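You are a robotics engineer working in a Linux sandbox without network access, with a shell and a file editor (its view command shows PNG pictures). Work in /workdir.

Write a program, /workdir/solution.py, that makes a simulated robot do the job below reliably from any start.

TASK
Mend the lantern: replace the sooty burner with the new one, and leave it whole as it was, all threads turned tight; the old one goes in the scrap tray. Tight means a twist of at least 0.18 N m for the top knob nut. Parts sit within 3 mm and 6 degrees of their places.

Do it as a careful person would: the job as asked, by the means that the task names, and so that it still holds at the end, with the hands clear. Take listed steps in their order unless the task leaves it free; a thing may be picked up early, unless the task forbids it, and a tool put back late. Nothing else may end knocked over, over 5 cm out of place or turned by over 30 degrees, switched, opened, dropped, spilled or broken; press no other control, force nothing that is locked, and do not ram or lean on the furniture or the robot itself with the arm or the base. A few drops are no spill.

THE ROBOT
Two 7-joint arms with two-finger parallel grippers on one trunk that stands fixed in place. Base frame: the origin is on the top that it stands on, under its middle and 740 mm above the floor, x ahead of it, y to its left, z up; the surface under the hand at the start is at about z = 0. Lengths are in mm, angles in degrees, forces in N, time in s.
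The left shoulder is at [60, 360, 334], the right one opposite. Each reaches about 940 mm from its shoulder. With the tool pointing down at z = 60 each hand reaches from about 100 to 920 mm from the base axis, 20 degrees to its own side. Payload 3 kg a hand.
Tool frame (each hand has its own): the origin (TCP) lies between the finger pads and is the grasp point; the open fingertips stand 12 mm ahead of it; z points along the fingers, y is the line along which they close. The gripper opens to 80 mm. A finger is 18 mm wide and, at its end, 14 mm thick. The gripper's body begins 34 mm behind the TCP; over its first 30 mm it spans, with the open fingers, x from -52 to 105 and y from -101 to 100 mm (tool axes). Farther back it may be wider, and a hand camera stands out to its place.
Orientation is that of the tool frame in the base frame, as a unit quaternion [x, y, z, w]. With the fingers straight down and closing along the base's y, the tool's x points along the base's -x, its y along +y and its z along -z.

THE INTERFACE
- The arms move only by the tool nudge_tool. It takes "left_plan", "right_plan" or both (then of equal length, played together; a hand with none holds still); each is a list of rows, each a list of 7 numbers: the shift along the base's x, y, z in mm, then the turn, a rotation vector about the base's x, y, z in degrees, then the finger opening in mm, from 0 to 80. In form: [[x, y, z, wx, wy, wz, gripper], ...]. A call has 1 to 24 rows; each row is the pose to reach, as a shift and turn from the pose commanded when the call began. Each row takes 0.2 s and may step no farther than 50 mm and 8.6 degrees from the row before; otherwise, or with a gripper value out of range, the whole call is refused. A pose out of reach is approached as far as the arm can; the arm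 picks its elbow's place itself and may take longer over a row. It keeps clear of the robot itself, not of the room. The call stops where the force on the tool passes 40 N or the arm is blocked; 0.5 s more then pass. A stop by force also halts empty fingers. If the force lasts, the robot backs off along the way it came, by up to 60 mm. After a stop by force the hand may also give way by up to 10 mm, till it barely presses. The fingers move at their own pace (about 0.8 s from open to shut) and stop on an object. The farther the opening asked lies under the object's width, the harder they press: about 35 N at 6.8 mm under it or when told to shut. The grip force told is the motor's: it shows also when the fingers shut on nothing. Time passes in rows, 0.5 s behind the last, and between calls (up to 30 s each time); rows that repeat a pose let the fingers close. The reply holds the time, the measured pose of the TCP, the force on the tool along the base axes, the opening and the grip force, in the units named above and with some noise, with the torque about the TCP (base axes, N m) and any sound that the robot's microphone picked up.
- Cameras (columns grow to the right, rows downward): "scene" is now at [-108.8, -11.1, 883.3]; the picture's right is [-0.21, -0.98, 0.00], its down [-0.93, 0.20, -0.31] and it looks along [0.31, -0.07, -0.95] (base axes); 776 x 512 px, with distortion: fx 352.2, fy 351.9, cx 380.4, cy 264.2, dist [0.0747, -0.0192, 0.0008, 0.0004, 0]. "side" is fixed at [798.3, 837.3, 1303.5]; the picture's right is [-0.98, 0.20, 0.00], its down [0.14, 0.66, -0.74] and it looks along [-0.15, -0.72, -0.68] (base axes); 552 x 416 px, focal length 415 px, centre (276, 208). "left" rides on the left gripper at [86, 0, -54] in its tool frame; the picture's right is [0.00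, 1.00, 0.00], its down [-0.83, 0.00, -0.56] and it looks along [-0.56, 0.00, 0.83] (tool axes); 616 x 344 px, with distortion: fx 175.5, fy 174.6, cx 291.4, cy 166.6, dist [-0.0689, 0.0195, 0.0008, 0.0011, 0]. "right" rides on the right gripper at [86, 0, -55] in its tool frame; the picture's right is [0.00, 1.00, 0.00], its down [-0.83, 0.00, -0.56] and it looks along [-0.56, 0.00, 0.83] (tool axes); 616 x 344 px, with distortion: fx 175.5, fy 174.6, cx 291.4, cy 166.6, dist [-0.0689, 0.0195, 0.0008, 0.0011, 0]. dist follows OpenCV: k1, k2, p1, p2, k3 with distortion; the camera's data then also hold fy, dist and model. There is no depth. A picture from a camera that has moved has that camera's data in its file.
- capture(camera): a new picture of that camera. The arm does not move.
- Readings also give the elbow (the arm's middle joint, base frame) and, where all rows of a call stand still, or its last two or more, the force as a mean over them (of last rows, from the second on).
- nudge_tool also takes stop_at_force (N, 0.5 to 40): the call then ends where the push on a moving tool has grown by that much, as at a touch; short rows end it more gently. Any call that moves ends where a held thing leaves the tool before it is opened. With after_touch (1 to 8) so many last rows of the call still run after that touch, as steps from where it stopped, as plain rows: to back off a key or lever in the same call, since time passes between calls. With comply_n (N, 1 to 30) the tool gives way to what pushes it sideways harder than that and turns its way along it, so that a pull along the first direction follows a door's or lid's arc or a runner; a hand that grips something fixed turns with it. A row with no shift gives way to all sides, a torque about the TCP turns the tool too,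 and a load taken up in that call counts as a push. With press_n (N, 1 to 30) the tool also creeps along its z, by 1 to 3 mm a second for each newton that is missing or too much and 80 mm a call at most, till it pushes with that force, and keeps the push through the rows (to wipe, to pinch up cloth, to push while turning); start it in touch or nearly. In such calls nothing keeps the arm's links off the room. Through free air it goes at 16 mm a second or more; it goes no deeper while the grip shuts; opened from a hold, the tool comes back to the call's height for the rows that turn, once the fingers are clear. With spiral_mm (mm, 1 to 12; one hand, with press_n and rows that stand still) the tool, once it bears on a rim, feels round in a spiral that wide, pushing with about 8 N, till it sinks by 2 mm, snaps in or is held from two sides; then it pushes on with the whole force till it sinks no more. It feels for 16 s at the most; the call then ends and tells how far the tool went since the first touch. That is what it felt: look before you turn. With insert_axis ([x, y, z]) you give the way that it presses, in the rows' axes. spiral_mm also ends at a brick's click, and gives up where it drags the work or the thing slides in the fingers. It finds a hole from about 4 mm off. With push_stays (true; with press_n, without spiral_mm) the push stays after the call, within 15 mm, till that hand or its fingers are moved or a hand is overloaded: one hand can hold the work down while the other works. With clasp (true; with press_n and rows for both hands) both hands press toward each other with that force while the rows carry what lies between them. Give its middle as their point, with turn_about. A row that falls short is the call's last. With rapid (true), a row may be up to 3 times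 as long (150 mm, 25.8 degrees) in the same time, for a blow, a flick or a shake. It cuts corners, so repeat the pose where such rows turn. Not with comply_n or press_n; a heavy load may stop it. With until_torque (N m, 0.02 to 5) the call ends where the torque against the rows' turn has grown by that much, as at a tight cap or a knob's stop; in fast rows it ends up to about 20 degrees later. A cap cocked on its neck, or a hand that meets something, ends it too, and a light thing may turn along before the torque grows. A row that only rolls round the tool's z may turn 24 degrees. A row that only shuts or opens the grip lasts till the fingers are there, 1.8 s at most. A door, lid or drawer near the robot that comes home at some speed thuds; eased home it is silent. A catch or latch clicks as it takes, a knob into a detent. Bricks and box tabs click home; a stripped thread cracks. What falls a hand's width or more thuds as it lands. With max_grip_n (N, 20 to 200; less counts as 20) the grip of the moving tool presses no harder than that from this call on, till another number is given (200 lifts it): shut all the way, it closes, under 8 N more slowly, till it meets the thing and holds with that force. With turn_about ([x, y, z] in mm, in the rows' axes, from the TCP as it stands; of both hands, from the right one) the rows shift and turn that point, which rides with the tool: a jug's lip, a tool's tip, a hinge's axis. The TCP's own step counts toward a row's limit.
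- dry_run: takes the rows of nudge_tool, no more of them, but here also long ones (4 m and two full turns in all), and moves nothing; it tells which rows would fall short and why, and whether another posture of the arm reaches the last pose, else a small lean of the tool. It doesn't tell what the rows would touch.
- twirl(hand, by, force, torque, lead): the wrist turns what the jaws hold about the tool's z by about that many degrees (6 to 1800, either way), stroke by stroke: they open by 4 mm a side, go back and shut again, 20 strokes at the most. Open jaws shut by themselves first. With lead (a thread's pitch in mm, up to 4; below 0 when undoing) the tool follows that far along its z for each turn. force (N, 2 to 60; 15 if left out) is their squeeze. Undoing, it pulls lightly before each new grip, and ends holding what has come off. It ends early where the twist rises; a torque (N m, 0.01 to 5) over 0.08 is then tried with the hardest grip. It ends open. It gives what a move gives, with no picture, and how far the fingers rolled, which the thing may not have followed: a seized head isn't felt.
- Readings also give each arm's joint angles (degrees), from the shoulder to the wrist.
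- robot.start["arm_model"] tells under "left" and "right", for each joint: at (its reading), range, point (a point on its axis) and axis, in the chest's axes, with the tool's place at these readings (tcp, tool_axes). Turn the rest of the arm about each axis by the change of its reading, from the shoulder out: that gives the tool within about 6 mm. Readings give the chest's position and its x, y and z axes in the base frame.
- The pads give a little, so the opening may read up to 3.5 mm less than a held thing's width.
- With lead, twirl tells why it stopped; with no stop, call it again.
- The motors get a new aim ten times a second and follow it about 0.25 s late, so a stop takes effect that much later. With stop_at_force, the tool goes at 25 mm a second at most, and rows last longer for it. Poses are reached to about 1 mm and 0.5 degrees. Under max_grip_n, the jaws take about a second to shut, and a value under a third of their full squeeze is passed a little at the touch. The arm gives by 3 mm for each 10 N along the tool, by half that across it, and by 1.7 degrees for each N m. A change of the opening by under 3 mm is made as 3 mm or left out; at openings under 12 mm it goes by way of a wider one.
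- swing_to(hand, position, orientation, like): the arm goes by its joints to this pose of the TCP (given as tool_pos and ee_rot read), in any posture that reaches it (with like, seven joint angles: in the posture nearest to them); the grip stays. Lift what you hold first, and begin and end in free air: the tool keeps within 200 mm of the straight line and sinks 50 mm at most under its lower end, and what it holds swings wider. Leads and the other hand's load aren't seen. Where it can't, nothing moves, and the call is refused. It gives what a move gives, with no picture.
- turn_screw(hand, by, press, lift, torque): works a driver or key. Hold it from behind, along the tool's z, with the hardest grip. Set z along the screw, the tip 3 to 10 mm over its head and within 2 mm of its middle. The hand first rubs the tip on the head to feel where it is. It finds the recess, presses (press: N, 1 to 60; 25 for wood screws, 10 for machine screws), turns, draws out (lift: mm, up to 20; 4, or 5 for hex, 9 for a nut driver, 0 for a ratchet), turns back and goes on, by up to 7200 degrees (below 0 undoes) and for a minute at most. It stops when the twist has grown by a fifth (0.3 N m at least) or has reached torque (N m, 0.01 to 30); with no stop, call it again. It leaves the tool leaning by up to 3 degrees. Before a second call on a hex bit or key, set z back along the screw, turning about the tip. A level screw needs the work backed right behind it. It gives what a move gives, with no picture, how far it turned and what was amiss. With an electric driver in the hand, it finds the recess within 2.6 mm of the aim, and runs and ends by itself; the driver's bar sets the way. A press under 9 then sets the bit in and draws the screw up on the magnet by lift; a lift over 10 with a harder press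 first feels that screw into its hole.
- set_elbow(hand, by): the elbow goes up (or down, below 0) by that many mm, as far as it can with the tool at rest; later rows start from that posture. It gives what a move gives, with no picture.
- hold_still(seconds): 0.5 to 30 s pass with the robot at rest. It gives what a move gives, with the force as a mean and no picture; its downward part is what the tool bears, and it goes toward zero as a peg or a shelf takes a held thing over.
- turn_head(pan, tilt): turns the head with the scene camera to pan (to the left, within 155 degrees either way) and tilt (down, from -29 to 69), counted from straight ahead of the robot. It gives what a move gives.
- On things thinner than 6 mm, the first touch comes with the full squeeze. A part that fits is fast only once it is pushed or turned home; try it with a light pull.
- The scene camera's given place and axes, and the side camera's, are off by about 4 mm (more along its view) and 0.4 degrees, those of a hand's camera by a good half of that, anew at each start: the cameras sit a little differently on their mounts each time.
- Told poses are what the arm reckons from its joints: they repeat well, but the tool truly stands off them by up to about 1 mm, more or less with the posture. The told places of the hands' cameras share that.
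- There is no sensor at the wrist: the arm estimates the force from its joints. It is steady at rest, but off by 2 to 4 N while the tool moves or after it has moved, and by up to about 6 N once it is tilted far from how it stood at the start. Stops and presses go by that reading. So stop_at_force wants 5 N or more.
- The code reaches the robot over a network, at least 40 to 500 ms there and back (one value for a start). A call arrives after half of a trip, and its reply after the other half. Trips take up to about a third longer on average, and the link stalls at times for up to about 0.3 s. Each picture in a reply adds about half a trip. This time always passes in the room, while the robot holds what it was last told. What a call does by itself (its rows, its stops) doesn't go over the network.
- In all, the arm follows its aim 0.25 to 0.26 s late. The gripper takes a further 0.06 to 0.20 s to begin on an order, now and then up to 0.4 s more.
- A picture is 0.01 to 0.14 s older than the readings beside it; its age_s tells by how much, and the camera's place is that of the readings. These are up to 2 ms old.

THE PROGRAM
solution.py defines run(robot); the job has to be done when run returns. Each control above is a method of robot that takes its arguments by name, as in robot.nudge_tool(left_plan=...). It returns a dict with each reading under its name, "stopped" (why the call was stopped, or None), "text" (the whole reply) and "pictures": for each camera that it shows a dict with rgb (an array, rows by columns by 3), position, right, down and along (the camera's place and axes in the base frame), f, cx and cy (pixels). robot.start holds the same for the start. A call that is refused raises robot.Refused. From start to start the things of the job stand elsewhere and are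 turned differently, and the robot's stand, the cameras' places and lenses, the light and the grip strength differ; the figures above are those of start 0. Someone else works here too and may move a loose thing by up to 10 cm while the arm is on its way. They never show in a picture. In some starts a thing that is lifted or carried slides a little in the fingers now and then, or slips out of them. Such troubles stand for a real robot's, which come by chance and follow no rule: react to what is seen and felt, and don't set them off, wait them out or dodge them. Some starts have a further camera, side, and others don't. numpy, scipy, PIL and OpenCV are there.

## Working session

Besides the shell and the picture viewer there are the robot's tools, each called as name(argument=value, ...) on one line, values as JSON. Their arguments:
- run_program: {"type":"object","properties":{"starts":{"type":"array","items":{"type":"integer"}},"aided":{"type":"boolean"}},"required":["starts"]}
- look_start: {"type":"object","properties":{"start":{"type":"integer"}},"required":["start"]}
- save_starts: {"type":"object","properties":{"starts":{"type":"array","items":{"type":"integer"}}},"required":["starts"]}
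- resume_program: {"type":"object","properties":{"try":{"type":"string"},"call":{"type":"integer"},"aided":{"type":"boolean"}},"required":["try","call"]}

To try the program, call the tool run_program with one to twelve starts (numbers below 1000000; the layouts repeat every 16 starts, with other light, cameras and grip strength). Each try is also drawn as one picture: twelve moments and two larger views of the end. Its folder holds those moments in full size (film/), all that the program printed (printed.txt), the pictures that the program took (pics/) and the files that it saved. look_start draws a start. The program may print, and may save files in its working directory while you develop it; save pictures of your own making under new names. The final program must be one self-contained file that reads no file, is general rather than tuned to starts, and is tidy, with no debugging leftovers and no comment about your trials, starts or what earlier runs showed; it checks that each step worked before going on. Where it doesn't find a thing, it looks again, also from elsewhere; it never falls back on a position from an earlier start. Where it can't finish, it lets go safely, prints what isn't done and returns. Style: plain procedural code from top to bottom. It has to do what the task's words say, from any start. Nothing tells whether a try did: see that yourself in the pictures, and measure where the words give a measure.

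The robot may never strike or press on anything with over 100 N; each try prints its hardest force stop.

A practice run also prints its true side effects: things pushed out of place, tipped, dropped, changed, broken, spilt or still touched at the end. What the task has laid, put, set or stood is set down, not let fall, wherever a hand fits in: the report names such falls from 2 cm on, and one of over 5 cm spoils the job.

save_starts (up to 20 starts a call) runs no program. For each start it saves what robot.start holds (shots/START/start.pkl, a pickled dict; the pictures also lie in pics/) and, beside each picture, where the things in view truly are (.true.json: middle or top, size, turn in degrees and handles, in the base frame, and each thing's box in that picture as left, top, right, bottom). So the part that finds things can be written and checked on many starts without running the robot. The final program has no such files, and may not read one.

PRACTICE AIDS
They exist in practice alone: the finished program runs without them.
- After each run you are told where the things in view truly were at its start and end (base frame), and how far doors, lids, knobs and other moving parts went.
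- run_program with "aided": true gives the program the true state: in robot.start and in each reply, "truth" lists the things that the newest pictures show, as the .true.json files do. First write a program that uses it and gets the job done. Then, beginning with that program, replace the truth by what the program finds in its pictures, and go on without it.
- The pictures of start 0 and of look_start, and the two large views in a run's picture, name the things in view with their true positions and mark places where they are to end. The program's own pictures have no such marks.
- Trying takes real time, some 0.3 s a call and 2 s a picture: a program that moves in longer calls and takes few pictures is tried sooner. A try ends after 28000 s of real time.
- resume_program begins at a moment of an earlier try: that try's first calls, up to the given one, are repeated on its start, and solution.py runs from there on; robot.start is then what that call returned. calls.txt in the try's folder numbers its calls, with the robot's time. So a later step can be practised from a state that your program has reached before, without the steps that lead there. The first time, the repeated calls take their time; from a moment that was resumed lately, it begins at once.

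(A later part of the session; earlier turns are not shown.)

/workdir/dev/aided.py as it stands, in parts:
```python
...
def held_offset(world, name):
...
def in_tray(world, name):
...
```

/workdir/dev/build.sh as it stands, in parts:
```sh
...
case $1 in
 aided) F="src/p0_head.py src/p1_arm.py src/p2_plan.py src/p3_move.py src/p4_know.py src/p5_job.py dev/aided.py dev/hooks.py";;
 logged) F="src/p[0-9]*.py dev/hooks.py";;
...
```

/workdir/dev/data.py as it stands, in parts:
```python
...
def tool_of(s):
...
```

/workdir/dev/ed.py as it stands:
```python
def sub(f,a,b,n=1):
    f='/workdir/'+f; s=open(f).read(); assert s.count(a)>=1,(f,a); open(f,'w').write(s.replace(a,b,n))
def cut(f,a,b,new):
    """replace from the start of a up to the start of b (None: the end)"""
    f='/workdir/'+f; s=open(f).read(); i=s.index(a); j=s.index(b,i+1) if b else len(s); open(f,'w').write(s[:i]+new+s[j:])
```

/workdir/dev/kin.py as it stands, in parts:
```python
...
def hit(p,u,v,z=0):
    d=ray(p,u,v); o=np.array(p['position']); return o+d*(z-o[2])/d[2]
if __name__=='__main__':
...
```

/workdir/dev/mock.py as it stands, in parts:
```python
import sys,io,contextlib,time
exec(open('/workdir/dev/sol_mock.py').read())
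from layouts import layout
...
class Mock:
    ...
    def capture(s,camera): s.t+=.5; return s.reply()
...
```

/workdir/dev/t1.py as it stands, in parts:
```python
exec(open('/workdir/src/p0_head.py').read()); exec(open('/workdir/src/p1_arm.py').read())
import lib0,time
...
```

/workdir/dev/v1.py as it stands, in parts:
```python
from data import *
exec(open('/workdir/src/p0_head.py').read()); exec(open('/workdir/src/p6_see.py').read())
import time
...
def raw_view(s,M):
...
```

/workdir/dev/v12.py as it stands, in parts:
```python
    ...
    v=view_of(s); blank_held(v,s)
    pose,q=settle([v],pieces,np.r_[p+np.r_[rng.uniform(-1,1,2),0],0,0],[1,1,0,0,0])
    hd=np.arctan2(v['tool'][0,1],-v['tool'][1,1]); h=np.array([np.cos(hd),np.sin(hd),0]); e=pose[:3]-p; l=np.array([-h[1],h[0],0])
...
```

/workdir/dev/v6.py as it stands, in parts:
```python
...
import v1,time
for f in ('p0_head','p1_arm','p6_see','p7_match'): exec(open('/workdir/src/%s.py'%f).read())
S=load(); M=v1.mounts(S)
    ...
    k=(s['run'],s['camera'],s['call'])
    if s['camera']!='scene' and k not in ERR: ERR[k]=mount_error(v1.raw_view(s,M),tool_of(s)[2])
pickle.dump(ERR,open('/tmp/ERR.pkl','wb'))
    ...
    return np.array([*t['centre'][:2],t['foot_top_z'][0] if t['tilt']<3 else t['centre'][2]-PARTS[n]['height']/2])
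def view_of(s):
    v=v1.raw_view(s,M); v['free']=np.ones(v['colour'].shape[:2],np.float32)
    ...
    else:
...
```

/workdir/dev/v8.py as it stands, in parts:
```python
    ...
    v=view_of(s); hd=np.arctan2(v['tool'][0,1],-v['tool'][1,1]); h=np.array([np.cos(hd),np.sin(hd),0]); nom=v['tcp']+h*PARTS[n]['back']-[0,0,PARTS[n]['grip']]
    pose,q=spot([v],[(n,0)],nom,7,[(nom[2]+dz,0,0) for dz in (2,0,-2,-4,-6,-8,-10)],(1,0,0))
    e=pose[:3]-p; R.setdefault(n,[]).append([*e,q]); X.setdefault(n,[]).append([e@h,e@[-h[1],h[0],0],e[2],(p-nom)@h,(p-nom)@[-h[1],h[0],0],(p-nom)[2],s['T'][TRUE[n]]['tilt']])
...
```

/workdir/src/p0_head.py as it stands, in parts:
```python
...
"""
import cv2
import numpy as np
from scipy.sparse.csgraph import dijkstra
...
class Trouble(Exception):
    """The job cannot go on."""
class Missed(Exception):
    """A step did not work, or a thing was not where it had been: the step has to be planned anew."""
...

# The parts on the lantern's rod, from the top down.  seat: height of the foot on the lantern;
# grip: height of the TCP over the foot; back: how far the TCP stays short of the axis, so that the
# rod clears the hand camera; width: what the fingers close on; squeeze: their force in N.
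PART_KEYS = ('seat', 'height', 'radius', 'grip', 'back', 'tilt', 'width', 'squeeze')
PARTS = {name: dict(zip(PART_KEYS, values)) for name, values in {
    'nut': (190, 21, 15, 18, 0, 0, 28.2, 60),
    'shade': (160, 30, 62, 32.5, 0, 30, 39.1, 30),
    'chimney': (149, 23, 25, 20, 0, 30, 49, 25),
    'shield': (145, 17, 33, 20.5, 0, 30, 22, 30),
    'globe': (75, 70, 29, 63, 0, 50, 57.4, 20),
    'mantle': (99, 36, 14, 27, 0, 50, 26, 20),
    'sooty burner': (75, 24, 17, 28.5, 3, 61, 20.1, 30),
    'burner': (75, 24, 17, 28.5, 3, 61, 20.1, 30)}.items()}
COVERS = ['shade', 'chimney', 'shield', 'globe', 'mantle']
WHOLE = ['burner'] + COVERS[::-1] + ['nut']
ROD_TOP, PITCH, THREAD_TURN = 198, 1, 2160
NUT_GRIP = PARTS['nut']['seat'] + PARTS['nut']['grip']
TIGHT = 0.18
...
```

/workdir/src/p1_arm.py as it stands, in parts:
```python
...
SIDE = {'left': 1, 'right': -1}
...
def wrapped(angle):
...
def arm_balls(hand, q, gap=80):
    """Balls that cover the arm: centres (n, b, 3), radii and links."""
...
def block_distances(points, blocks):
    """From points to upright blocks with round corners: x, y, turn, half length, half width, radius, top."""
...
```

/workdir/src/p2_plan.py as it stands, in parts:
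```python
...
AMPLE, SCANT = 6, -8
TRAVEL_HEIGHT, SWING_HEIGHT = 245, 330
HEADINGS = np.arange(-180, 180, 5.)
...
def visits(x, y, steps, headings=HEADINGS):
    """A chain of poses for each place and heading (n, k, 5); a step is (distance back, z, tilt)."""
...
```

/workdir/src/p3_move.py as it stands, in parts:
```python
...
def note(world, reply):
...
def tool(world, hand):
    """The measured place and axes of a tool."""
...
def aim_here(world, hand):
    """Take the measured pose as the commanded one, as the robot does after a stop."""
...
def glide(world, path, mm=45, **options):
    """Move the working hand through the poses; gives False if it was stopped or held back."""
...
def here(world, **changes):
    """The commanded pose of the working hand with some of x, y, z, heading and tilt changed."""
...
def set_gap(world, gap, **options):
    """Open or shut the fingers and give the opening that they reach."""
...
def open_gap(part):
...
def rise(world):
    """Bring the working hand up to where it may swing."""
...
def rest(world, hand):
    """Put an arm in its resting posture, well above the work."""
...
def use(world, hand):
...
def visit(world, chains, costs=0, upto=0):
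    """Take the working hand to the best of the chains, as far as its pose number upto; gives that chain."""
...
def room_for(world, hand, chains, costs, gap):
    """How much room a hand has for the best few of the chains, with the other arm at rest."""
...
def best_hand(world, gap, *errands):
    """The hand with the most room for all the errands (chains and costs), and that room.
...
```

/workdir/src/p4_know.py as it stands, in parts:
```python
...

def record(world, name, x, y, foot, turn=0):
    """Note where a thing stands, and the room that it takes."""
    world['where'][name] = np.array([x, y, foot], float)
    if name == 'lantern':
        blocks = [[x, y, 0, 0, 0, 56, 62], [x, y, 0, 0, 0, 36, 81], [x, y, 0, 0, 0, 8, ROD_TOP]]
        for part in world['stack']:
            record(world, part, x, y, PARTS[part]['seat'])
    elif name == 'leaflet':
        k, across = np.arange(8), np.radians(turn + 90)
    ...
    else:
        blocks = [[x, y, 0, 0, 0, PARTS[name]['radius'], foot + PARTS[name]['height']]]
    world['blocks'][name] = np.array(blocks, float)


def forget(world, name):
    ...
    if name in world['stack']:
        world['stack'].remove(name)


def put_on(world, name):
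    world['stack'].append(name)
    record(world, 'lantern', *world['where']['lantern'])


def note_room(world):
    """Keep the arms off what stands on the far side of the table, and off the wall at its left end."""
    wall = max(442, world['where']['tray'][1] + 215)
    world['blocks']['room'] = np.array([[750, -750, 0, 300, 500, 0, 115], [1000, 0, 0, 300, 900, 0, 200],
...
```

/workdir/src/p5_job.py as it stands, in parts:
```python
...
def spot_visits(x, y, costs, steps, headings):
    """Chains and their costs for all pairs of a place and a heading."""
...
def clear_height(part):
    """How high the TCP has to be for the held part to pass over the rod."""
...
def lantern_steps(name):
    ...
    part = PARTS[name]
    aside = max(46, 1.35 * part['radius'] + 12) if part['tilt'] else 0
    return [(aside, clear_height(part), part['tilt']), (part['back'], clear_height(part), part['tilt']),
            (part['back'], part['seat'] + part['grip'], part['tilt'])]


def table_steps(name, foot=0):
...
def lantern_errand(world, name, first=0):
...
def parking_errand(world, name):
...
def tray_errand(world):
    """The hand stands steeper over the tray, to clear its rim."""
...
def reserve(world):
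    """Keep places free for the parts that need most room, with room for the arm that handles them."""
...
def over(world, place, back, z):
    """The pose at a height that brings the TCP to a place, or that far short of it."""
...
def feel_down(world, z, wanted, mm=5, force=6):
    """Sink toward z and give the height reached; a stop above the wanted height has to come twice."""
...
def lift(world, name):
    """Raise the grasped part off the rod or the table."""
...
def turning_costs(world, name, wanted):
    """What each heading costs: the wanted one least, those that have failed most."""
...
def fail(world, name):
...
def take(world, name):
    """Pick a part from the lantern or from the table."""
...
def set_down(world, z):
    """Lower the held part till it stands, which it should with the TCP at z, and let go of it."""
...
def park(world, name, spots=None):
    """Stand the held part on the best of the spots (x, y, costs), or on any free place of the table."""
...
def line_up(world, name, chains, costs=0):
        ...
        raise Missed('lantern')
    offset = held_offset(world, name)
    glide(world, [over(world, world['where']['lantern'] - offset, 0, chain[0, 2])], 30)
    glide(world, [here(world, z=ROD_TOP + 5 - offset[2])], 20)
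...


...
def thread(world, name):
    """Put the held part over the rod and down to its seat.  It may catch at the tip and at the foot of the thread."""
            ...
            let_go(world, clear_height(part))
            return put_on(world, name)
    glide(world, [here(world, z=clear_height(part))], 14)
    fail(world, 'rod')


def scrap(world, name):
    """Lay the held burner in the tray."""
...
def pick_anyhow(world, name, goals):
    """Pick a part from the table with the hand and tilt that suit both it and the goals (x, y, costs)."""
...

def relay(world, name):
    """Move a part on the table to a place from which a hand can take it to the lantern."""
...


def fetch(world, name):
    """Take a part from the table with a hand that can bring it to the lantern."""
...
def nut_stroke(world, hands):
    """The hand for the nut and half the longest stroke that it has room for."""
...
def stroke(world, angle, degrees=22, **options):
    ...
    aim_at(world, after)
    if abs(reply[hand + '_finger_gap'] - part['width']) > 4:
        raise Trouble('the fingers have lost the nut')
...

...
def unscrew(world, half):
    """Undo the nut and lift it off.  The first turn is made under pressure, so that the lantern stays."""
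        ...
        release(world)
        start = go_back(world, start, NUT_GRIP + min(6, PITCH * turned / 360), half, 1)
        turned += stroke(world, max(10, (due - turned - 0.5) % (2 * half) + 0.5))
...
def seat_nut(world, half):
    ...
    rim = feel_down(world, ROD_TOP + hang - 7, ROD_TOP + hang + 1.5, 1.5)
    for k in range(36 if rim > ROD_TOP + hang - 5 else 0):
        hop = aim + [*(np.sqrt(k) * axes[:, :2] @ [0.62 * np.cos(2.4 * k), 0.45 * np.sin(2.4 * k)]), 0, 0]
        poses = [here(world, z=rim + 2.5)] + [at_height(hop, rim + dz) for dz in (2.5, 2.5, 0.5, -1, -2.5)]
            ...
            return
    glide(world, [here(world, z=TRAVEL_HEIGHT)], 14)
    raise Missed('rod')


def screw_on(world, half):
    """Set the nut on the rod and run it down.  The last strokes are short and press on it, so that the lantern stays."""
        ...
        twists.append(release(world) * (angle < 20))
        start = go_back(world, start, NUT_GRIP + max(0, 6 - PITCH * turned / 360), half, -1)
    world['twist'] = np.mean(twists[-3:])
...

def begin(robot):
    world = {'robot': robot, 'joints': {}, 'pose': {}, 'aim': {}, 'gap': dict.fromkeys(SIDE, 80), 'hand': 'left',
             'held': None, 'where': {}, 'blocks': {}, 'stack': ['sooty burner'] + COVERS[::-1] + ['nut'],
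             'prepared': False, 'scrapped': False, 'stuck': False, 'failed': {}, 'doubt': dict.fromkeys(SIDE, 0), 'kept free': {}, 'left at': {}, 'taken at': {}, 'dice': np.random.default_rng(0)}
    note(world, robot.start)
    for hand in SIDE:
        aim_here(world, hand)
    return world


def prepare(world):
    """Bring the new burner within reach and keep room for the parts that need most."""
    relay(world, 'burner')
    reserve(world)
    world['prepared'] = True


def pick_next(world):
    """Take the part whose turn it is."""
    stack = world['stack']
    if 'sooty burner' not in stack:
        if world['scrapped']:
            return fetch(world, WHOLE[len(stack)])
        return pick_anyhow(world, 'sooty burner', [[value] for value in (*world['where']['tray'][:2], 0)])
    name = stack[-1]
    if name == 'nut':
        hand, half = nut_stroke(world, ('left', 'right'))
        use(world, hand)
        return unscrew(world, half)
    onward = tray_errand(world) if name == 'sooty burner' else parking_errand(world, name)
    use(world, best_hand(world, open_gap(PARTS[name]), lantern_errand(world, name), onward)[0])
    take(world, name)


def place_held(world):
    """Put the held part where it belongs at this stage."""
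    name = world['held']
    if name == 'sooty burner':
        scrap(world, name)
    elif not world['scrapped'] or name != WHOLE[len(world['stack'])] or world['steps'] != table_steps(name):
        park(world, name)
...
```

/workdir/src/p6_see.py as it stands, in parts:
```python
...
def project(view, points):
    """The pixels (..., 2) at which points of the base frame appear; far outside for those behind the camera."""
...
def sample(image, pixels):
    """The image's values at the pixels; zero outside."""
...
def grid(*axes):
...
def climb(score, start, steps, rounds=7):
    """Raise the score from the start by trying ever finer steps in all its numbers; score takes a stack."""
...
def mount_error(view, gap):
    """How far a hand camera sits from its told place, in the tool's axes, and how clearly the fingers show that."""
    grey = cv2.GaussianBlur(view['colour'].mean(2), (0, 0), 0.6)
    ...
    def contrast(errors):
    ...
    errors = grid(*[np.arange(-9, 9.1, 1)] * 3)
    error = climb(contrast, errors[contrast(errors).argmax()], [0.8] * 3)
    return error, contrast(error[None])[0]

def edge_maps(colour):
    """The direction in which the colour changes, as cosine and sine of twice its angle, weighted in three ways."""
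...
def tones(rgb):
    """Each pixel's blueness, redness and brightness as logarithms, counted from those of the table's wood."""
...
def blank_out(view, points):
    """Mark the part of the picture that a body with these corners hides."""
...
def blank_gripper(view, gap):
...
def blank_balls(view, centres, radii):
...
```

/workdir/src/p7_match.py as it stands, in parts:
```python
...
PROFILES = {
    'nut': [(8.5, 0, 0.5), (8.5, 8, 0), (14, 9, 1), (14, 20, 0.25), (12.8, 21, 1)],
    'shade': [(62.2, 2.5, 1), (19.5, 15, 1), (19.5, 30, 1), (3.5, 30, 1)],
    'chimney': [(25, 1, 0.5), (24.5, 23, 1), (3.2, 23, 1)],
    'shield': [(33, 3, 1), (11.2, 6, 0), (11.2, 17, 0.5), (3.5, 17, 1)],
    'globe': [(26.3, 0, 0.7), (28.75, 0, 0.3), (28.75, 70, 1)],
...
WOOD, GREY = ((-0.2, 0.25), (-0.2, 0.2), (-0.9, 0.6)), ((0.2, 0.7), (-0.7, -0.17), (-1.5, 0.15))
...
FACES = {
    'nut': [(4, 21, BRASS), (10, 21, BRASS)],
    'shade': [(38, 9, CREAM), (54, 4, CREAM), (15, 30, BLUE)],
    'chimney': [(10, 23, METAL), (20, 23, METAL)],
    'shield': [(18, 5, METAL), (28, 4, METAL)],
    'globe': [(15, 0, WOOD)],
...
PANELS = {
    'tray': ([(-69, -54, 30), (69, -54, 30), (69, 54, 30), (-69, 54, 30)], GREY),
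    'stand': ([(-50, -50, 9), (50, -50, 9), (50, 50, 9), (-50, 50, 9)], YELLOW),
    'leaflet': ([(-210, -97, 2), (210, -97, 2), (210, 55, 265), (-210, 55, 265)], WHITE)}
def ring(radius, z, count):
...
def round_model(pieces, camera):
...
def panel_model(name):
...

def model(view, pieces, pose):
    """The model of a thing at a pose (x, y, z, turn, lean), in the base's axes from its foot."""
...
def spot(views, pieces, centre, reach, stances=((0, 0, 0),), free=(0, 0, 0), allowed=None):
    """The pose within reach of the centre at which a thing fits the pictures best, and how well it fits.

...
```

View /workdir/pics/a.png

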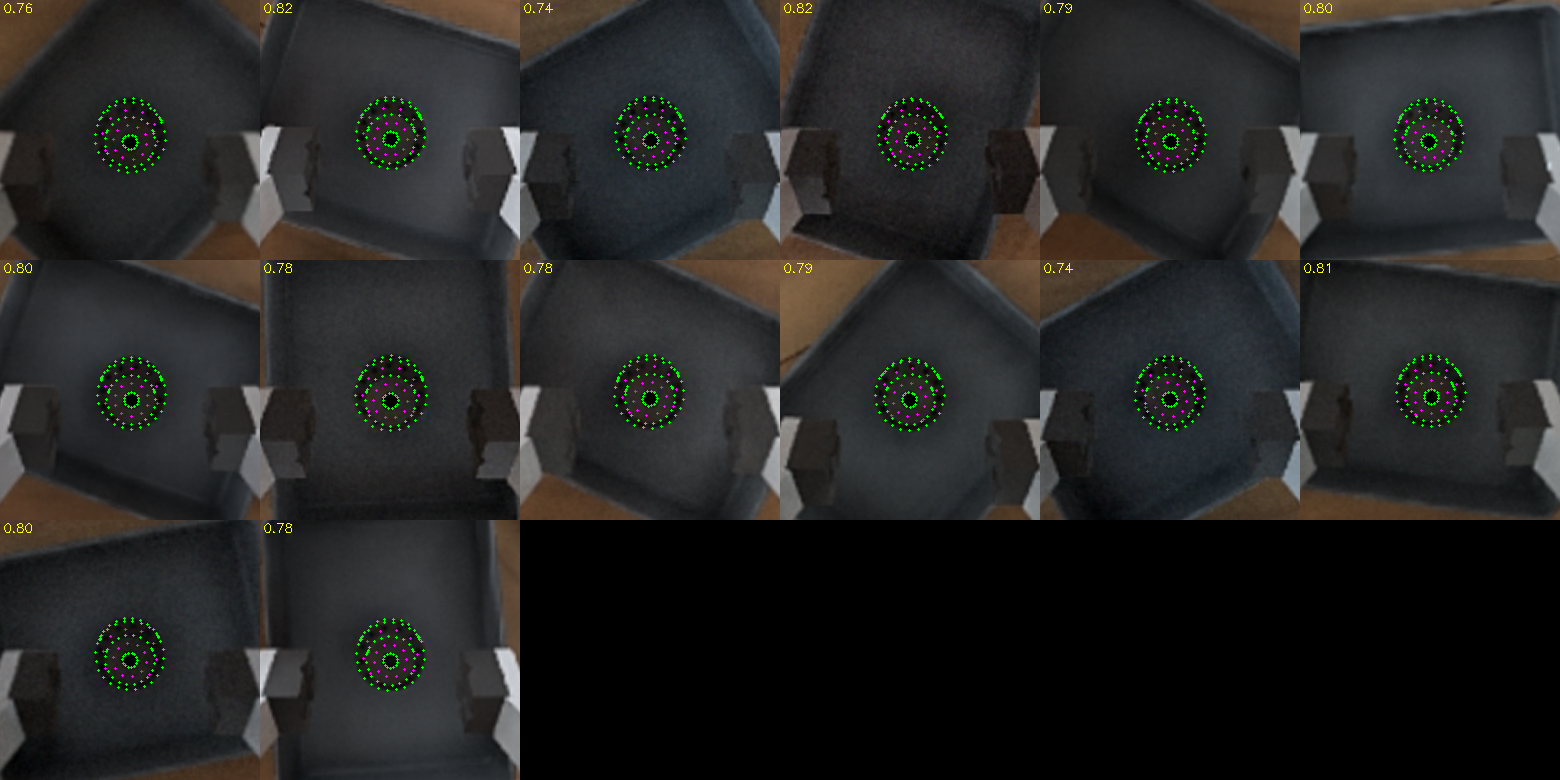

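```bash
cd /workdir; cp -r src src_v3; python3 - <<'P'
import sys; sys.path.insert(0,'/workdir/dev')
from ed import *
cut('src/p7_match.py',"def model(view",None,'''def pose_axes(pose):
    """The axes of a thing at a pose: x, y, z of its foot, its turn, and its lean toward that turn."""
    return Rotation.from_euler('ZY', pose[3:], degrees=True).as_matrix()


def model(view, pieces, pose):
    """The edges and faces of a thing at a pose, in the base's axes from its foot."""
    axes, name = pose_axes(pose), pieces[0][0]
    edges, faces = panel_model(name) if name in PANELS else round_model(pieces, (view['place'] - pose[:3]) @ axes)
    if pose[4] > 45:
        middle = ring(PARTS[name]['radius'] * 0.6, PARTS[name]['height'] / 2, 10)
        faces = np.column_stack([middle, np.tile(np.ravel(FACES[name][0][2]), (10, 1))])
    return (np.column_stack([edges[:, :3] @ axes.T, edges[:, 3:6] @ axes.T, edges[:, 6]]),
            np.column_stack([faces[:, :3] @ axes.T, faces[:, 3:]]))


def outline(pieces, pose):
    """Points that span a thing at a pose."""
    if pieces[0][0] in PANELS:
        points = PANELS[pieces[0][0]][0]
    else:
        points = np.vstack([ring(radius + 1.5, foot + z, 16) for name, foot in pieces for radius, z, _ in PROFILES[name]])
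    return pose[:3] + points @ pose_axes(pose).T


def match(view, shape, places, kind):
    """How well a model fits a picture at each of the places, by its edges and by the colours of its faces."""
    edges, faces = shape
    pixels = project(view, places[:, None] + edges[:, :3])
    middle = project(view, places.mean(0) + edges[None, :, :3])
    dx, dy = (project(view, places.mean(0) + edges[:, :3] + edges[:, 3:6]) - middle[0]).T
    across = np.column_stack([dy * dy - dx * dx, -2 * dx * dy]) / (dx * dx + dy * dy + 1e-9)[:, None]
    weights = edges[:, 6] * (sample(view['free'], middle if kind == 'sharp' else pixels) > 0.99)
    fit = ((sample(view[kind], pixels) * across).sum(2) * weights).sum(1)
    fit /= np.sqrt(weights.sum(1) * edges[:, 6].sum() + 1)
    if kind == 'sharp' or len(faces) == 0:
        return fit
    pixels = project(view, places[:, None] + faces[:, :3])
    tone, free = sample(view['tones'], pixels), sample(view['free'], pixels) > 0.99
    right = ((tone > faces[:, 3::2]) & (tone < faces[:, 4::2])).all(2)
    return fit * (0.35 + 0.65 * ((right & free).sum(1) + 0.5) / (free.sum(1) + 1))


def settle(view, pieces, pose, steps):
    """Refine a pose by steps in its place, turn and lean; gives the pose and its score."""
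    pose = np.array(pose, float)
    for scale in (1, 0.6, 0.35, 0.2) if any(steps[3:]) else (1,):
        options = []
        for turn in grid(*[[0, -step, step] if step else [0] for step in steps[3:]]) * scale:
            turned = pose + [0, 0, 0, *turn]
            fit = partial(match, view, model(view, pieces, turned), kind='sharp')
            turned[:3] = climb(fit, pose[:3], np.array(steps[:3]) * scale, 3 if any(steps[3:]) else 6)
            options.append((fit(turned[None, :3])[0], turned))
        pose = max(options, key=lambda option: option[0])[1]
    return pose, match(view, model(view, pieces, pose), pose[None, :3], 'plain')[0]


def spot(view, pieces, centre, reach, stances, free=(0, 0, 0), allowed=None):
    """The pose within reach of the centre at which a thing fits the picture best, and its score.

    stances are the heights, turns and leans to try, free the steps by which these may then change.
    allowed tells for places and a stance whether the thing can be there.
    """
    centre, found = np.array(centre[:2], float), []
    top = outline(pieces, np.array([*centre, *stances[0]]))[:, 2].max()
    step = np.clip(2 * np.linalg.norm(view['place'] - [*centre, top]) / view['f'], 1.2, 6)
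    cell = min(2 * reach, 20 * step)
    count = np.ceil(reach / cell - 0.5)
    shifts = grid(*[np.arange(-cell / 2, cell / 2 + step / 2, step)] * 2)
    for middle in centre + cell * grid(*[np.arange(-count, count + 1)] * 2):
        near = (middle + shifts)[np.linalg.norm(middle + shifts - centre, axis=1) <= reach]
        for stance in stances if len(near) else ():
            places = np.column_stack([near, np.full(len(near), stance[0])])
            places = places[allowed(places, stance)] if allowed else places
            if len(places):
                scores = match(view, model(view, pieces, np.array([*middle, *stance])), places, 'broad')
                found.append((scores.max(), [*places[scores.argmax(), :2], *stance]))
    found.sort(key=lambda option: -option[0])
    options = [settle(view, pieces, pose, [step / 2, step / 2, *free]) for _, pose in found[:4]]
    return max(options, key=lambda option: option[1], default=(None, 0))
''')
sub('src/p0_head.py','import cv2\n','from functools import partial\n\nimport cv2\n')
cut('src/p0_head.py',"# The parts on the lantern's rod","COVERS =",'''# The parts on the lantern's rod, from the top down.  seat: height of the foot on the lantern;
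# grip: height of the TCP over the foot; back: how far the TCP stays short of the axis, so that the
# rod clears the hand camera; aside: how far short of the rod the camera sees it past the held part;
# width: what the fingers close on; squeeze: their force in N.
PART_KEYS = ('seat', 'height', 'radius', 'grip', 'back', 'aside', 'tilt', 'width', 'squeeze')
PARTS = {name: dict(zip(PART_KEYS, values)) for name, values in {
    'nut': (190, 21, 15, 18, 0, 0, 0, 28.2, 60),
    'shade': (160, 30, 62, 32.5, 0, 96, 30, 39.1, 30),
    'chimney': (149, 23, 25, 20, 0, 50, 30, 49, 25),
    'shield': (145, 17, 33, 20.5, 0, 57, 30, 22, 30),
    'globe': (75, 70, 29, 63, 0, 82, 50, 57.4, 20),
    'mantle': (99, 36, 14, 27, 0, 55, 50, 26, 20),
    'sooty burner': (75, 24, 17, 28.5, 3, 46, 61, 20.1, 30),
    'burner': (75, 24, 17, 28.5, 3, 82, 61, 20.1, 30)}.items()}
''')
sub('src/p5_job.py',"""    aside = max(46, 1.35 * part['radius'] + 12) if part['tilt'] else 0
    return [(aside,""","""    return [(part['aside'],""")
sub('src/p4_know.py','''def record(world, name, x, y, foot, turn=0):
    """Note where a thing stands, and the room that it takes."""
    world['where'][name] = np.array([x, y, foot], float)
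''','''def record(world, name, x, y, foot, turn=0, lean=0):
    """Note where a thing is, and the room that it takes.  A leaning part counts as upright about its middle."""
    world['where'][name], world['stance'][name] = np.array([x, y, foot], float), (turn, lean)
''')
sub('src/p4_know.py','''    else:
        blocks = [[x, y, 0, 0, 0, PARTS[name]['radius'], foot + PARTS[name]['height']]]
''','''    else:
        radius, half, slant = PARTS[name]['radius'], PARTS[name]['height'] / 2, abs(np.sin(np.radians(lean)))
        blocks = [[x, y, 0, 0, 0, np.hypot(radius, half * slant), foot + half + max(half, radius * slant)]]
''')
sub('src/p4_know.py',"wall = max(442, world['where']['tray'][1] + 215)","wall = max(442, world['where'].get('tray', [0, 0])[1] + 215)")
P
cat > src/p8_find.py <<'P'
# ---------------------------------------------------------------- finding things

SEEN, GLIMPSED = 0.42, 0.26  # the scores from which a fit counts: anywhere, and for the lantern near its place
NEAR = 18
# Where things are looked for first, how far around, and in which turns.
HAUNTS = {'leaflet': ((390, -40), 300, range(-130, -49, 4)), 'lantern': ((150, -30), 400, [0]),
          'tray': ((220, 250), 400, range(0, 180, 15)), 'stand': ((230, -400), 300, range(0, 90, 15)),
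          'burner': ((230, -400), 300, [0])}


def pieces_of(world, name):
    return [(name, 0)] + [(part, PARTS[part]['seat']) for part in world['stack'] if name == 'lantern']


def note_mounts(world):
    """Note how the hand cameras are told to sit on their tools."""
    for hand in SIDE:
        picture, (tcp, axes) = world['robot'].start['pictures'][hand], tool(world, hand)
        camera = np.column_stack([picture[key] for key in ('right', 'down', 'along')])
        world['mount'][hand] = (picture['position'] - tcp) @ axes, axes.T @ camera


def blank_arms(world, view):
    for hand in SIDE:
        centres, radii, link = arm_balls(hand, world['joints'][hand][None])
        seen = link < (5 if hand == view['camera'] else 9)
        blank_balls(view, centres[0, seen], radii[seen])


def view_of(world, camera, picture):
    """Prepare a picture for fitting.  The fingers show where a hand camera truly sits."""
    rgb = np.asarray(picture['rgb'])
    view = dict(picture, camera=camera, colour=rgb.astype(np.float32) / np.float32(rgb.mean()), tones=tones(rgb),
                place=np.array(picture['position'], float), free=np.ones(rgb.shape[:2], np.float32),
                axes=np.column_stack([picture[key] for key in ('right', 'down', 'along')]))
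    view.update(edge_maps(view['colour']))
    if camera not in SIDE:
        view['place'] += world['scene shift'] * (camera == 'scene')
        blank_arms(world, view)
        return view
    (offset, turn), gap = world['mount'][camera], world['reply'][camera + '_finger_gap']
    view['tool'] = view['axes'] @ turn.T
    view['tcp'] = view['place'] - view['tool'] @ offset
    holding = world['held'] and camera == world['hand']
    if not holding:
        world['mount errors'][camera].append(mount_error(view, gap))
    view['place'] += view['tool'] @ np.median(world['mount errors'][camera], 0)
    blank_gripper(view, gap)
    if holding:
        see_held(world, view)
    return view


def look(world, camera):
    world['view'] = view_of(world, camera, world['robot'].capture(camera=camera)['pictures'][camera])
    return world['view']


def see_held(world, view):
    """Measure where the foot of the held part is, counted from the TCP, and blank the part out."""
    name, part = world['held'], PARTS[world['held']]
    ahead = np.cross(view['tool'][:, 1], [0, 0, -1])
    foot = view['tcp'] + part['back'] * ahead - [0, 0, part['grip']]
    pose, score = spot(view, [(name, 0)], foot, 7, [(foot[2] + dz, 0, 0) for dz in range(2, -13, -2)], (1, 0, 0))
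    world['offset'] = pose[:3] - view['tcp'] if score > 0.2 else None
    blank_out(view, outline([(name, 0)], pose if score > 0.2 else np.array([*foot, 0, 0])))


def without_others(world, view, name):
    """The view without the arms, the lantern and the leaflet, on which there are things that look like parts."""
    view = dict(view, free=view['free'].copy())
    if view['camera'] in SIDE:
        blank_arms(world, view)
    for other in {'lantern', 'leaflet'} & set(world['where']) if name in PARTS else ():
        blank_out(view, outline(pieces_of(world, other), np.array([*world['where'][other], *world['stance'][other]])))
    return view


def stances(world, name, wide, fallen):
    """The heights, turns and leans in which a thing may rest."""
    if name not in PARTS:
        return [(0, turn, 0) for turn in (HAUNTS[name][2] if wide else world['stance'][name][:1])]
    part, found = PARTS[name], [(0, 0, 0), (TRAY_FLOOR, 0, 0)]
    if 'stand' in world['where']:
        found += [(STAND_TOP, 0, 0)] + [(STAND_TOP - 2, world['stance']['stand'][0] + 90 * k, 25) for k in range(4)]
    if fallen:
        found += [(part['height'], 0, 180)]
    if fallen and part['radius'] < 1.2 * part['height']:
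        found += [(part['radius'] - 0.5, turn, 90) for turn in range(0, 360, 20)]
    return found


def may_rest(world, name, places, stance):
    """Whether a thing can rest at the places in this stance."""
    good = np.ones(len(places), bool)
    for place in world['refuted'].get(name, [])[1:]:
        good &= np.linalg.norm(places[:, :2] - place, axis=1) > NEAR
    if name not in PARTS:
        return good
    z, _, lean = stance
    radius, floor = PARTS[name]['radius'], places * [1, 1, 0] - [0, 0, 99]
    apart = {key: block_distances(floor, blocks).min(1) for key, blocks in world['blocks'].items() if key != name}
    to_stand, to_tray = (apart.pop(key, np.full(len(places), 99.)) for key in ('stand', 'tray'))
    apart.pop('room', None)
    good &= np.min(list(apart.values()), 0) > radius - 14
    if lean == 25:
        return good & (to_stand > -8) & (to_stand < radius + 3)
    if lean == 0:
        return good & {0: (to_stand > radius - 9) & (to_tray > 0), STAND_TOP: to_stand < 5, TRAY_FLOOR: to_tray < 0}[z]
    return good


def sight(world, view, name, centre, reach, fallen=False):
    """Look for a thing in a view, within reach of the centre, and note where it is; gives whether it shows."""
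    wide = reach > NEAR
    free = (0, 0, 0) if name not in PANELS else (0, 1.5 if name == 'leaflet' or not wide else 7, 0)
    view, pieces = without_others(world, view, name) if wide else view, pieces_of(world, name)
    pose, score = spot(view, pieces, centre, reach, stances(world, name, wide, fallen), free, partial(may_rest, world, name))
    if score > 0.2 and 0 < pose[4] < 180:
        pose, score = settle(view, pieces, pose, [1, 1, 0, 8, 4])
    if score < (GLIMPSED if name == 'lantern' and not wide else SEEN):
        return False
    half = np.array([0, 0, PARTS[name]['height'] / 2 if name in PARTS else 0])
    record(world, name, *(pose[:3] + pose_axes(pose) @ half - half), *pose[3:])
    return True


def look_from_above(world, hand, x, y):
    """Bring a hand high over a place and take a picture with it."""
    use(world, hand)
    dx, dy = grid([0, 50, -50, 100], [0, 50, -50]).T
    visit(world, *spot_visits(x + dx, y + dy, np.hypot(dx, dy) / 30, [(0, SWING_HEIGHT, 25)], HEADINGS[::6]))
    return look(world, hand)


def search(world, name, centre, reach, fallen=False):
    """Look for a thing from above with a hand and with the head: around the centre, then all over the table."""
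    places = [(max(centre[0], 200), centre[1])] * 2 + [(280, -130), (280, 170), (280, -400), (150, 0)]
    for k, (x, y) in enumerate(places):
        hand = world['hand'] if world['held'] or k == 0 else 'left' if y > 0 else 'right'
        if k == 1 and not world['held']:
            rest(world, world['hand'])
        for camera in ('scene',) if k == 1 else (hand, 'scene'):
            try:
                view = look(world, camera) if camera == 'scene' else look_from_above(world, hand, x, y)
            except Blocked:
                continue
            if sight(world, view, name, *((centre, reach) if k < 2 else ((x, y), 350)), fallen):
                return
    raise Trouble('the %s is nowhere to be seen' % name)


def still_there(world, name):
    """Look at a thing with the working hand and note where it is; gives False if the way to it has to be planned anew."""
    name = 'lantern' if name in world['stack'] else name
    before, view = world['where'][name], look(world, world['hand'])
    fallen = world['stance'][name][1] > 45
    if sight(world, view, name, before, NEAR + 15 * fallen, fallen):
        world['refuted'][name] = []
        return np.linalg.norm(world['where'][name][:2] - before[:2]) < 10
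    world['refuted'].setdefault(name, []).append(before[:2])
    if not sight(world, view, name, before, 140, fallen):
        search(world, name, before[:2], 200, name in PARTS)
    return False


def note_table(world, views):
    """Note the places in front of the robot that the pictures show to be bare table."""
    places = grid(np.arange(40, 591, 20), np.arange(-400, 331, 20), [0])
    points, bare = places[:, None] + np.vstack([ring(15, 0, 6), ring(38, 0, 14)]), 0
    for view in views:
        pixels = project(view, points)
        tone, low_high = sample(view['tones'], pixels), np.array(WOOD)
        wood = ((tone > low_high[:, 0]) & (tone < low_high[:, 1])).all(2)
        bare = bare | (wood & (sample(view['free'], pixels) > 0.99))
    world['table'] = places[(bare.mean(1) > 0.8) & (places @ [1, 0.63, 0] < 640), :2]


def survey(world):
    """Find the lantern, the tray, the leaflet, the stand and the new burner, and put the arms at rest."""
    note_mounts(world)
    views = {camera: view_of(world, camera, picture) for camera, picture in world['robot'].start['pictures'].items()}
    tall = ('leaflet', 'lantern', 'tray')
    missing = [name for name in tall if not sight(world, views['scene'], name, *HAUNTS[name][:2])]
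    note_room(world)
    if missing:
        world['blocks']['unknown'] = np.array([[350, 0, 0, 330, 420, 0, 270.]])
    for hand in ('right', 'left'):
        rest(world, hand)
    scene = look(world, 'scene')
    for name in missing:
        if not sight(world, scene, name, *HAUNTS[name][:2]):
            search(world, name, *HAUNTS[name][:2])
    world['blocks'].pop('unknown', None)
    note_room(world)
    close = look_from_above(world, 'right', 280, -400)
    rough = dict(world['where'])
    shifts = [world['where'][name] - rough[name] for name in tall if sight(world, close, name, rough[name], NEAR)]
    if shifts and not missing:
        world['scene shift'] = np.mean(shifts, 0)
        scene['place'] += world['scene shift']
        for name in tall:
            if world['where'][name] is rough[name]:
                record(world, name, *(rough[name] + world['scene shift']), *world['stance'][name])
    sight(world, close, 'stand', *HAUNTS['stand'][:2])
    if not sight(world, close, 'burner', *HAUNTS['burner'][:2]):
        search(world, 'burner', *HAUNTS['burner'][:2])
    note_table(world, [scene, close])
P
python3 - <<'P'
import sys; sys.path.insert(0,'/workdir/dev')
from ed import *
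sub('src/p6_see.py','''    error = climb(contrast, errors[contrast(errors).argmax()], [0.8] * 3)
    return error, contrast(error[None])[0]''','''    return climb(contrast, errors[contrast(errors).argmax()], [0.8] * 3)''')
sub('src/p6_see.py',"in the tool's axes, and how clearly the fingers show that.","in the tool's axes, as the fingers in its picture show.")
sub('src/p0_head.py',"NUT_GRIP =","TRAY_FLOOR, STAND_TOP = 4, 9\nNUT_GRIP =")
sub('dev/v6.py',"ERR[k]=mount_error(v1.raw_view(s,M),tool_of(s)[2])","ERR[k]=(mount_error(v1.raw_view(s,M),tool_of(s)[2]),0)")
P
grep -n "'tray'\]" src/p5_job.py
```

```text
59:    x, y, floor = world['where']['tray']
244:    aside = visit(world, *tray_errand(world))[0, :3] - world['where']['tray']
247:    glide(world, [over(world, world['where']['tray'] + aside, 0, 130)])
248:    set_down(world, world['where']['tray'][2] + 33)
492:        return pick_anyhow(world, 'sooty burner', [[value] for value in (*world['where']['tray'][:2], 0)])
```

```bash
cd /workdir; python3 - <<'P'
import sys; sys.path.insert(0,'/workdir/dev')
from ed import *
J='src/p5_job.py'
sub(J,"""    x, y, floor = world['where']['tray']
    chains = np.vstack([visits(x + dx, y + dy, [(0, 130, tilt), (0, floor + 33, tilt)], HEADINGS[::2])""","""    x, y, _ = world['where']['tray']
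    chains = np.vstack([visits(x + dx, y + dy, [(0, 130, tilt), (0, TRAY_FLOOR + 33, tilt)], HEADINGS[::2])""")
sub(J,"""    set_down(world, world['where']['tray'][2] + 33)
    world['scrapped'] = in_tray(world, name)
""","""    set_down(world, TRAY_FLOOR + 33)
    find_loose(world, name)
""")
sub(J,"""    offset = held_offset(world, name)
""","""    offset = world['offset']
    if offset is None:
        world['stuck'] = True
        raise Missed(name)
""")
sub(J,"""            return put_on(world, name)
    glide(world, [here(world, z=clear_height(part))], 14)
    fail(world, 'rod')
""","""            return check_on_rod(world, name)
    glide(world, [here(world, z=clear_height(part))], 14)
    world['stuck'] = 'rod' in world['failed']
    fail(world, 'rod')
""")
sub(J,"""    for k in range(36 if rim > ROD_TOP + hang - 5 else 0):
        hop = aim + [*(np.sqrt(k) * axes[:, :2] @ [0.62 * np.cos(2.4 * k), 0.45 * np.sin(2.4 * k)]), 0, 0]""",
"""    for k in range(50 if rim > ROD_TOP + hang - 5 else 0):
        hop = aim + [*(np.sqrt(k) * axes[:, :2] @ [0.65 * np.cos(2.4 * k), 0.42 * np.sin(2.4 * k)]), 0, 0]""")
sub(J,"""    glide(world, [here(world, z=TRAVEL_HEIGHT)], 14)
    raise Missed('rod')""","""    glide(world, [here(world, z=TRAVEL_HEIGHT)], 14)
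    world['stuck'] = 'rod' in world['failed']
    fail(world, 'rod')""")
sub(J,'''def relay(world, name):''','''def pick_fallen(world, name):
    """Pick up a part that lies on its side or stands on its head, so that the hand can turn it toward upright."""
    part, (turn, lean), options = PARTS[name], world['stance'][name], []
    if part['radius'] > 1.2 * part['height']:
        raise Trouble('the %s lies upside down' % name)
    gap, grip = min(80, 2 * part['radius'] + 28), max(16, 0.6 * part['height'])
    shift = (grip - part['height'] / 2) * np.array([np.cos(np.radians(turn)), np.sin(np.radians(turn)), 0]) * (lean < 135)
    low, high = (max(part['radius'], 17), grip + 4) if lean < 135 else (grip + 2, part['radius'] + 4)
    for way, tilt, then in ((0, -22, 58), (180, 55, -24), (0, 12, 12), (180, 12, 12), (0, 40, 40), (180, 40, 40)):
        z = low + 3 * (tilt > 45)
        source = visits(*(world['where'][name] + shift)[:2], [(0, z + 70, tilt), (0, z, tilt)])
        off = np.abs(wrapped(HEADINGS - turn - way)) * (lean < 135)
        errand = source[off < 11], (off / 3 + turning_costs(world, name, None))[off < 11]
        z = low if tilt == then else high
        for hand in SIDE:
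            room = min(room_for(world, hand, *errand, gap), AMPLE) - world['doubt'][hand] / 2
            options.append((room + 12 * (tilt != then) - errand[1].min(), hand, errand, [(0, z + 55, then), (0, z, then)]))
    _, hand, errand, world['steps'] = max(options, key=lambda option: option[0])
    use(world, hand)
    world['gap'][hand] = gap
    z = visit(world, *errand)[-1, 2]
    if not still_there(world, name) or abs(wrapped(world['stance'][name][0] - turn)) * (lean < 135) > 25:
        raise Missed(name)
    glide(world, [over(world, world['where'][name] + shift, 0, z + rise) for rise in (70, part['radius'] + 18)], 30)
    if feel_down(world, z, z + 4) < z + 7:
        if -8 < set_gap(world, part['width'] - 8, max_grip_n=part['squeeze']) - 2 * part['radius'] < 3:
            return lift(world, name)
    set_gap(world, gap)
    glide(world, [here(world, z=z + 70)], 25)
    fail(world, name)


def relay(world, name):''')
cut(J,"def begin(robot):",None,'''def begin(robot):
    """What the program knows, about the arms, about the things, and about how the job is going."""
    world = {'robot': robot, 'dice': np.random.default_rng(0), 'hand': 'left', 'held': None, 'joints': {}, 'pose': {},
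             'aim': {}, 'gap': dict.fromkeys(SIDE, 80), 'mount': {}, 'mount errors': {'left': [], 'right': []},
             'scene shift': np.zeros(3), 'where': {}, 'stance': {}, 'blocks': {}, 'refuted': {}, 'kept free': {},
             'stack': ['sooty burner'] + WHOLE[1:], 'raised': 0, 'left at': {}, 'taken at': {}, 'prepared': False,
             'scrapped': False, 'twist': 0, 'stuck': False, 'failed': {}, 'doubt': dict.fromkeys(SIDE, 0)}
    note(world, robot.start)
    for hand in SIDE:
        aim_here(world, hand)
    return world


def prepare(world):
    """Bring the new burner within reach and keep room for the parts that need most."""
    relay(world, 'burner')
    reserve(world)
    world['prepared'] = True


def pick_next(world):
    """Take the part whose turn it is."""
    stack = world['stack']
    for name in world['blocks']:
        if name in PARTS and world['stance'][name][1] > 45 and not (name == 'sooty burner' and world['scrapped']):
            return pick_fallen(world, name)
    if not world['prepared']:
        return prepare(world)
    if 'sooty burner' not in stack and not world['raised']:
        if world['scrapped']:
            return fetch(world, WHOLE[len(stack)])
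        return pick_anyhow(world, 'sooty burner', [[value] for value in (*world['where']['tray'][:2], 0)])
    name = stack[-1]
    if name == 'nut' and not world['raised']:
        hand, half = nut_stroke(world, ('left', 'right'))
        use(world, hand)
        return unscrew(world, half)
    onward = tray_errand(world) if name == 'sooty burner' else parking_errand(world, name)
    use(world, best_hand(world, open_gap(PARTS[name]), lantern_errand(world, name), onward)[0])
    take(world, name)


def place_held(world):
    """Put the held part where it belongs at this stage."""
    name = world['held']
    if name == 'sooty burner':
        scrap(world, name)
    elif not world['scrapped'] or name != WHOLE[len(world['stack'])] or world['steps'] != table_steps(name):
        park(world, name)
    elif name == 'nut':
        screw_on(world, nut_stroke(world, [world['hand']])[1])
    else:
        thread(world, name)


def next_step(world):
    """Pick or place a part.  A part that cannot be brought to its place is put down, to be gripped anew."""
    name = world['held']
    try:
        if name is None:
            pick_next(world)
        elif world['stuck']:
            world['stuck'] = False
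            park(world, name)
        else:
            place_held(world)
            world['doubt'], world['failed'] = dict.fromkeys(SIDE, 0), {}
    except Blocked:
        world['doubt'][world['hand']] += 12
        world['stuck'] = world['held'] is not None
        if world['doubt'][world['hand']] > 30:
            world['kept free'] = {}
        raise
    except Dropped as dropped:
        name, world['stuck'] = str(dropped), False
        set_gap(world, open_gap(PARTS[name]))
        glide(world, [here(world, z=max(here(world)[2], clear_height(PARTS[name])))], 25)
        find_loose(world, name)
        raise


def mend(world):
    survey(world)
    setbacks = 0
    for _ in range(150):
        if world['stack'] == WHOLE and not world['raised']:
            return rise(world)
        try:
            next_step(world)
        except Missed:
            setbacks += 1
            if setbacks > 30:
                break
    raise Trouble('there were too many setbacks')


def let_go_safely(world):
    """Stand what the hand holds on the table, or else on what is under it, and bring the hand up."""
    name = world['held']
    if name and np.linalg.norm(here(world)[:2] - world['where']['lantern'][:2]) > 12:
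        with suppress(Trouble, Missed):
            park(world, name)
    if world['held']:
        feel_down(world, 25, np.inf)
        world['held'] = None
    set_gap(world, min(80, world['reply'][world['hand'] + '_finger_gap'] + 24))
    glide(world, [here(world, z=max(here(world)[2], TRAVEL_HEIGHT + 35))], 25)


def run(robot):
    world = begin(robot)
    try:
        mend(world)
    except (Trouble, Missed, robot.Refused) as trouble:
        print('Stopped:', trouble)
        with suppress(robot.Refused):
            let_go_safely(world)
    left = [] if world['scrapped'] else ['the old burner is not in the scrap tray']
    left += ['the %s is not on the lantern' % name for name in WHOLE if name not in world['stack']]
    left += [] if world['twist'] >= TIGHT or 'sooty burner' in world['stack'] else ['the nut is not tight']
    print('Not done: ' + '; '.join(left) if left else 'The lantern is mended.')
''')
sub('src/p0_head.py','from functools','from contextlib import suppress\nfrom functools')
K='src/p4_know.py'
sub(K,"""        for part in world['stack']:
            record(world, part, x, y, PARTS[part]['seat'])
""","""        for part, seat in pieces_of(world, name)[1:]:
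            record(world, part, x, y, seat)
""")
sub(K,"def record(",'''def pieces_of(world, name):
    """A thing as a list of names and heights.  The lantern's top part may have caught above its seat."""
    stack = world['stack'] if name == 'lantern' else []
    return [(name, 0)] + [(part, PARTS[part]['seat'] + world['raised'] * (part == stack[-1])) for part in stack]


def record(''')
sub(K,"""        world['stack'].remove(name)
""","""        world['stack'].remove(name)
        world['raised'] = 0
""")
sub(K,"""def put_on(world, name):
    world['stack'].append(name)
""","""def put_on(world, name, raised=0):
    world['stack'].append(name)
    world['raised'] = raised
""")
F='src/p8_find.py'
cut(F,"def pieces_of","def note_mounts","")
sub(F,"def note_table",'''def height_on_rod(world, view, name):
    """The height at which a part shows on the rod, over those known to be there; None if it does not."""
    below, centre, seat = pieces_of(world, 'lantern'), world['where']['lantern'], PARTS[name]['seat']
    heights = [None, seat] + [z for z in (LEDGE, ROD_TOP - 2) if z > seat + 3]
    scores = [spot(view, below + [(name, z)] * bool(z), centre, 8, [(0, 0, 0)])[1] for z in heights]
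    best = np.argmax(scores + np.array([0, 0.02, 0, 0][:len(scores)]))
    return heights[best] if scores[best] > GLIMPSED else None


def check_on_rod(world, name):
    """Check that the part that has been let go on the rod shows there."""
    z = height_on_rod(world, look(world, world['hand']), name)
    if z is None:
        return find_loose(world, name)
    put_on(world, name, z - PARTS[name]['seat'])


def find_loose(world, name):
    """Find a part that has left the fingers: on the rod, in the tray or on the table, whichever way up."""
    hand, place, lantern = world['hand'], here(world)[:2], world['where']['lantern'][:2]
    forget(world, name)
    world['left at'].pop(name, None)
    if np.linalg.norm(place - lantern) < 120:
        z = height_on_rod(world, look(world, hand), name)
        if z is not None:
            return put_on(world, name, max(z - PARTS[name]['seat'], THREAD_LENGTH * (name == 'nut')))
    view = look(world, hand)
    if not (sight(world, view, name, place, NEAR) or sight(world, view, name, place, 250, True)):
        search(world, name, place, 300, True)
    if name == 'sooty burner':
        world['scrapped'] = block_distances(world['where'][name] - [0, 0, 99], world['blocks']['tray'])[0] < 0


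def note_table''')
sub('src/p0_head.py',"ROD_TOP, PITCH, THREAD_TURN = 198, 1, 2160","ROD_TOP, LEDGE = 198, 188  # the rod's tip, and the foot of its thread\nPITCH, THREAD_LENGTH, THREAD_TURN = 1, 6, 2160")
sub(J,"NUT_GRIP + min(6, PITCH","NUT_GRIP + min(THREAD_LENGTH, PITCH")
sub(J,"NUT_GRIP + max(0, 6 - PITCH","NUT_GRIP + max(0, THREAD_LENGTH - PITCH")
sub('src/p7_match.py',"[(8.5, 0, 0.5), (8.5, 8, 0), (14, 9, 1), (14, 20, 0.25), (12.8, 21, 1)]","[(8.4, 0.1, 0.5), (8.4, 8, 0), (13.85, 9.1, 1), (13.85, 20, 0.25), (12.7, 20.85, 1)]")
P
git mv 2>/dev/null; mv src/p5_job.py src/p9_job.py; sed -i 's/spot(\[v\]/spot(v/; s/settle(\[v\]/settle(v/' dev/v*.py; sed -i "s/('p0_head','p1_arm','p6_see','p7_match')/('p0_head','p1_arm','p2_plan','p3_move','p4_know','p6_see','p7_match','p8_find')/" dev/v6.py; sed -i 's/^def view_of(s):/real_view_of=view_of\ndef view_of(s):/' dev/v6.py; cd dev; OMP_NUM_THREADS=1 python3 v8.py | grep nut
```

```text
nut                    n 32 err50/90/max [1.2 2.7 3.5]  dz [-3.1 -0.2  1.9] score min/10/50 [0.3  0.39 0.55] 
nut err mean [-0.35  0.01 -0.15] sd [1.49 0.4  1.18] | true-nominal [ 0.13  0.04 -0.35  0.  ] [-2.01 -0.67 -4.05  0.  ] [3.39 0.51 0.41 1.  ]
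```

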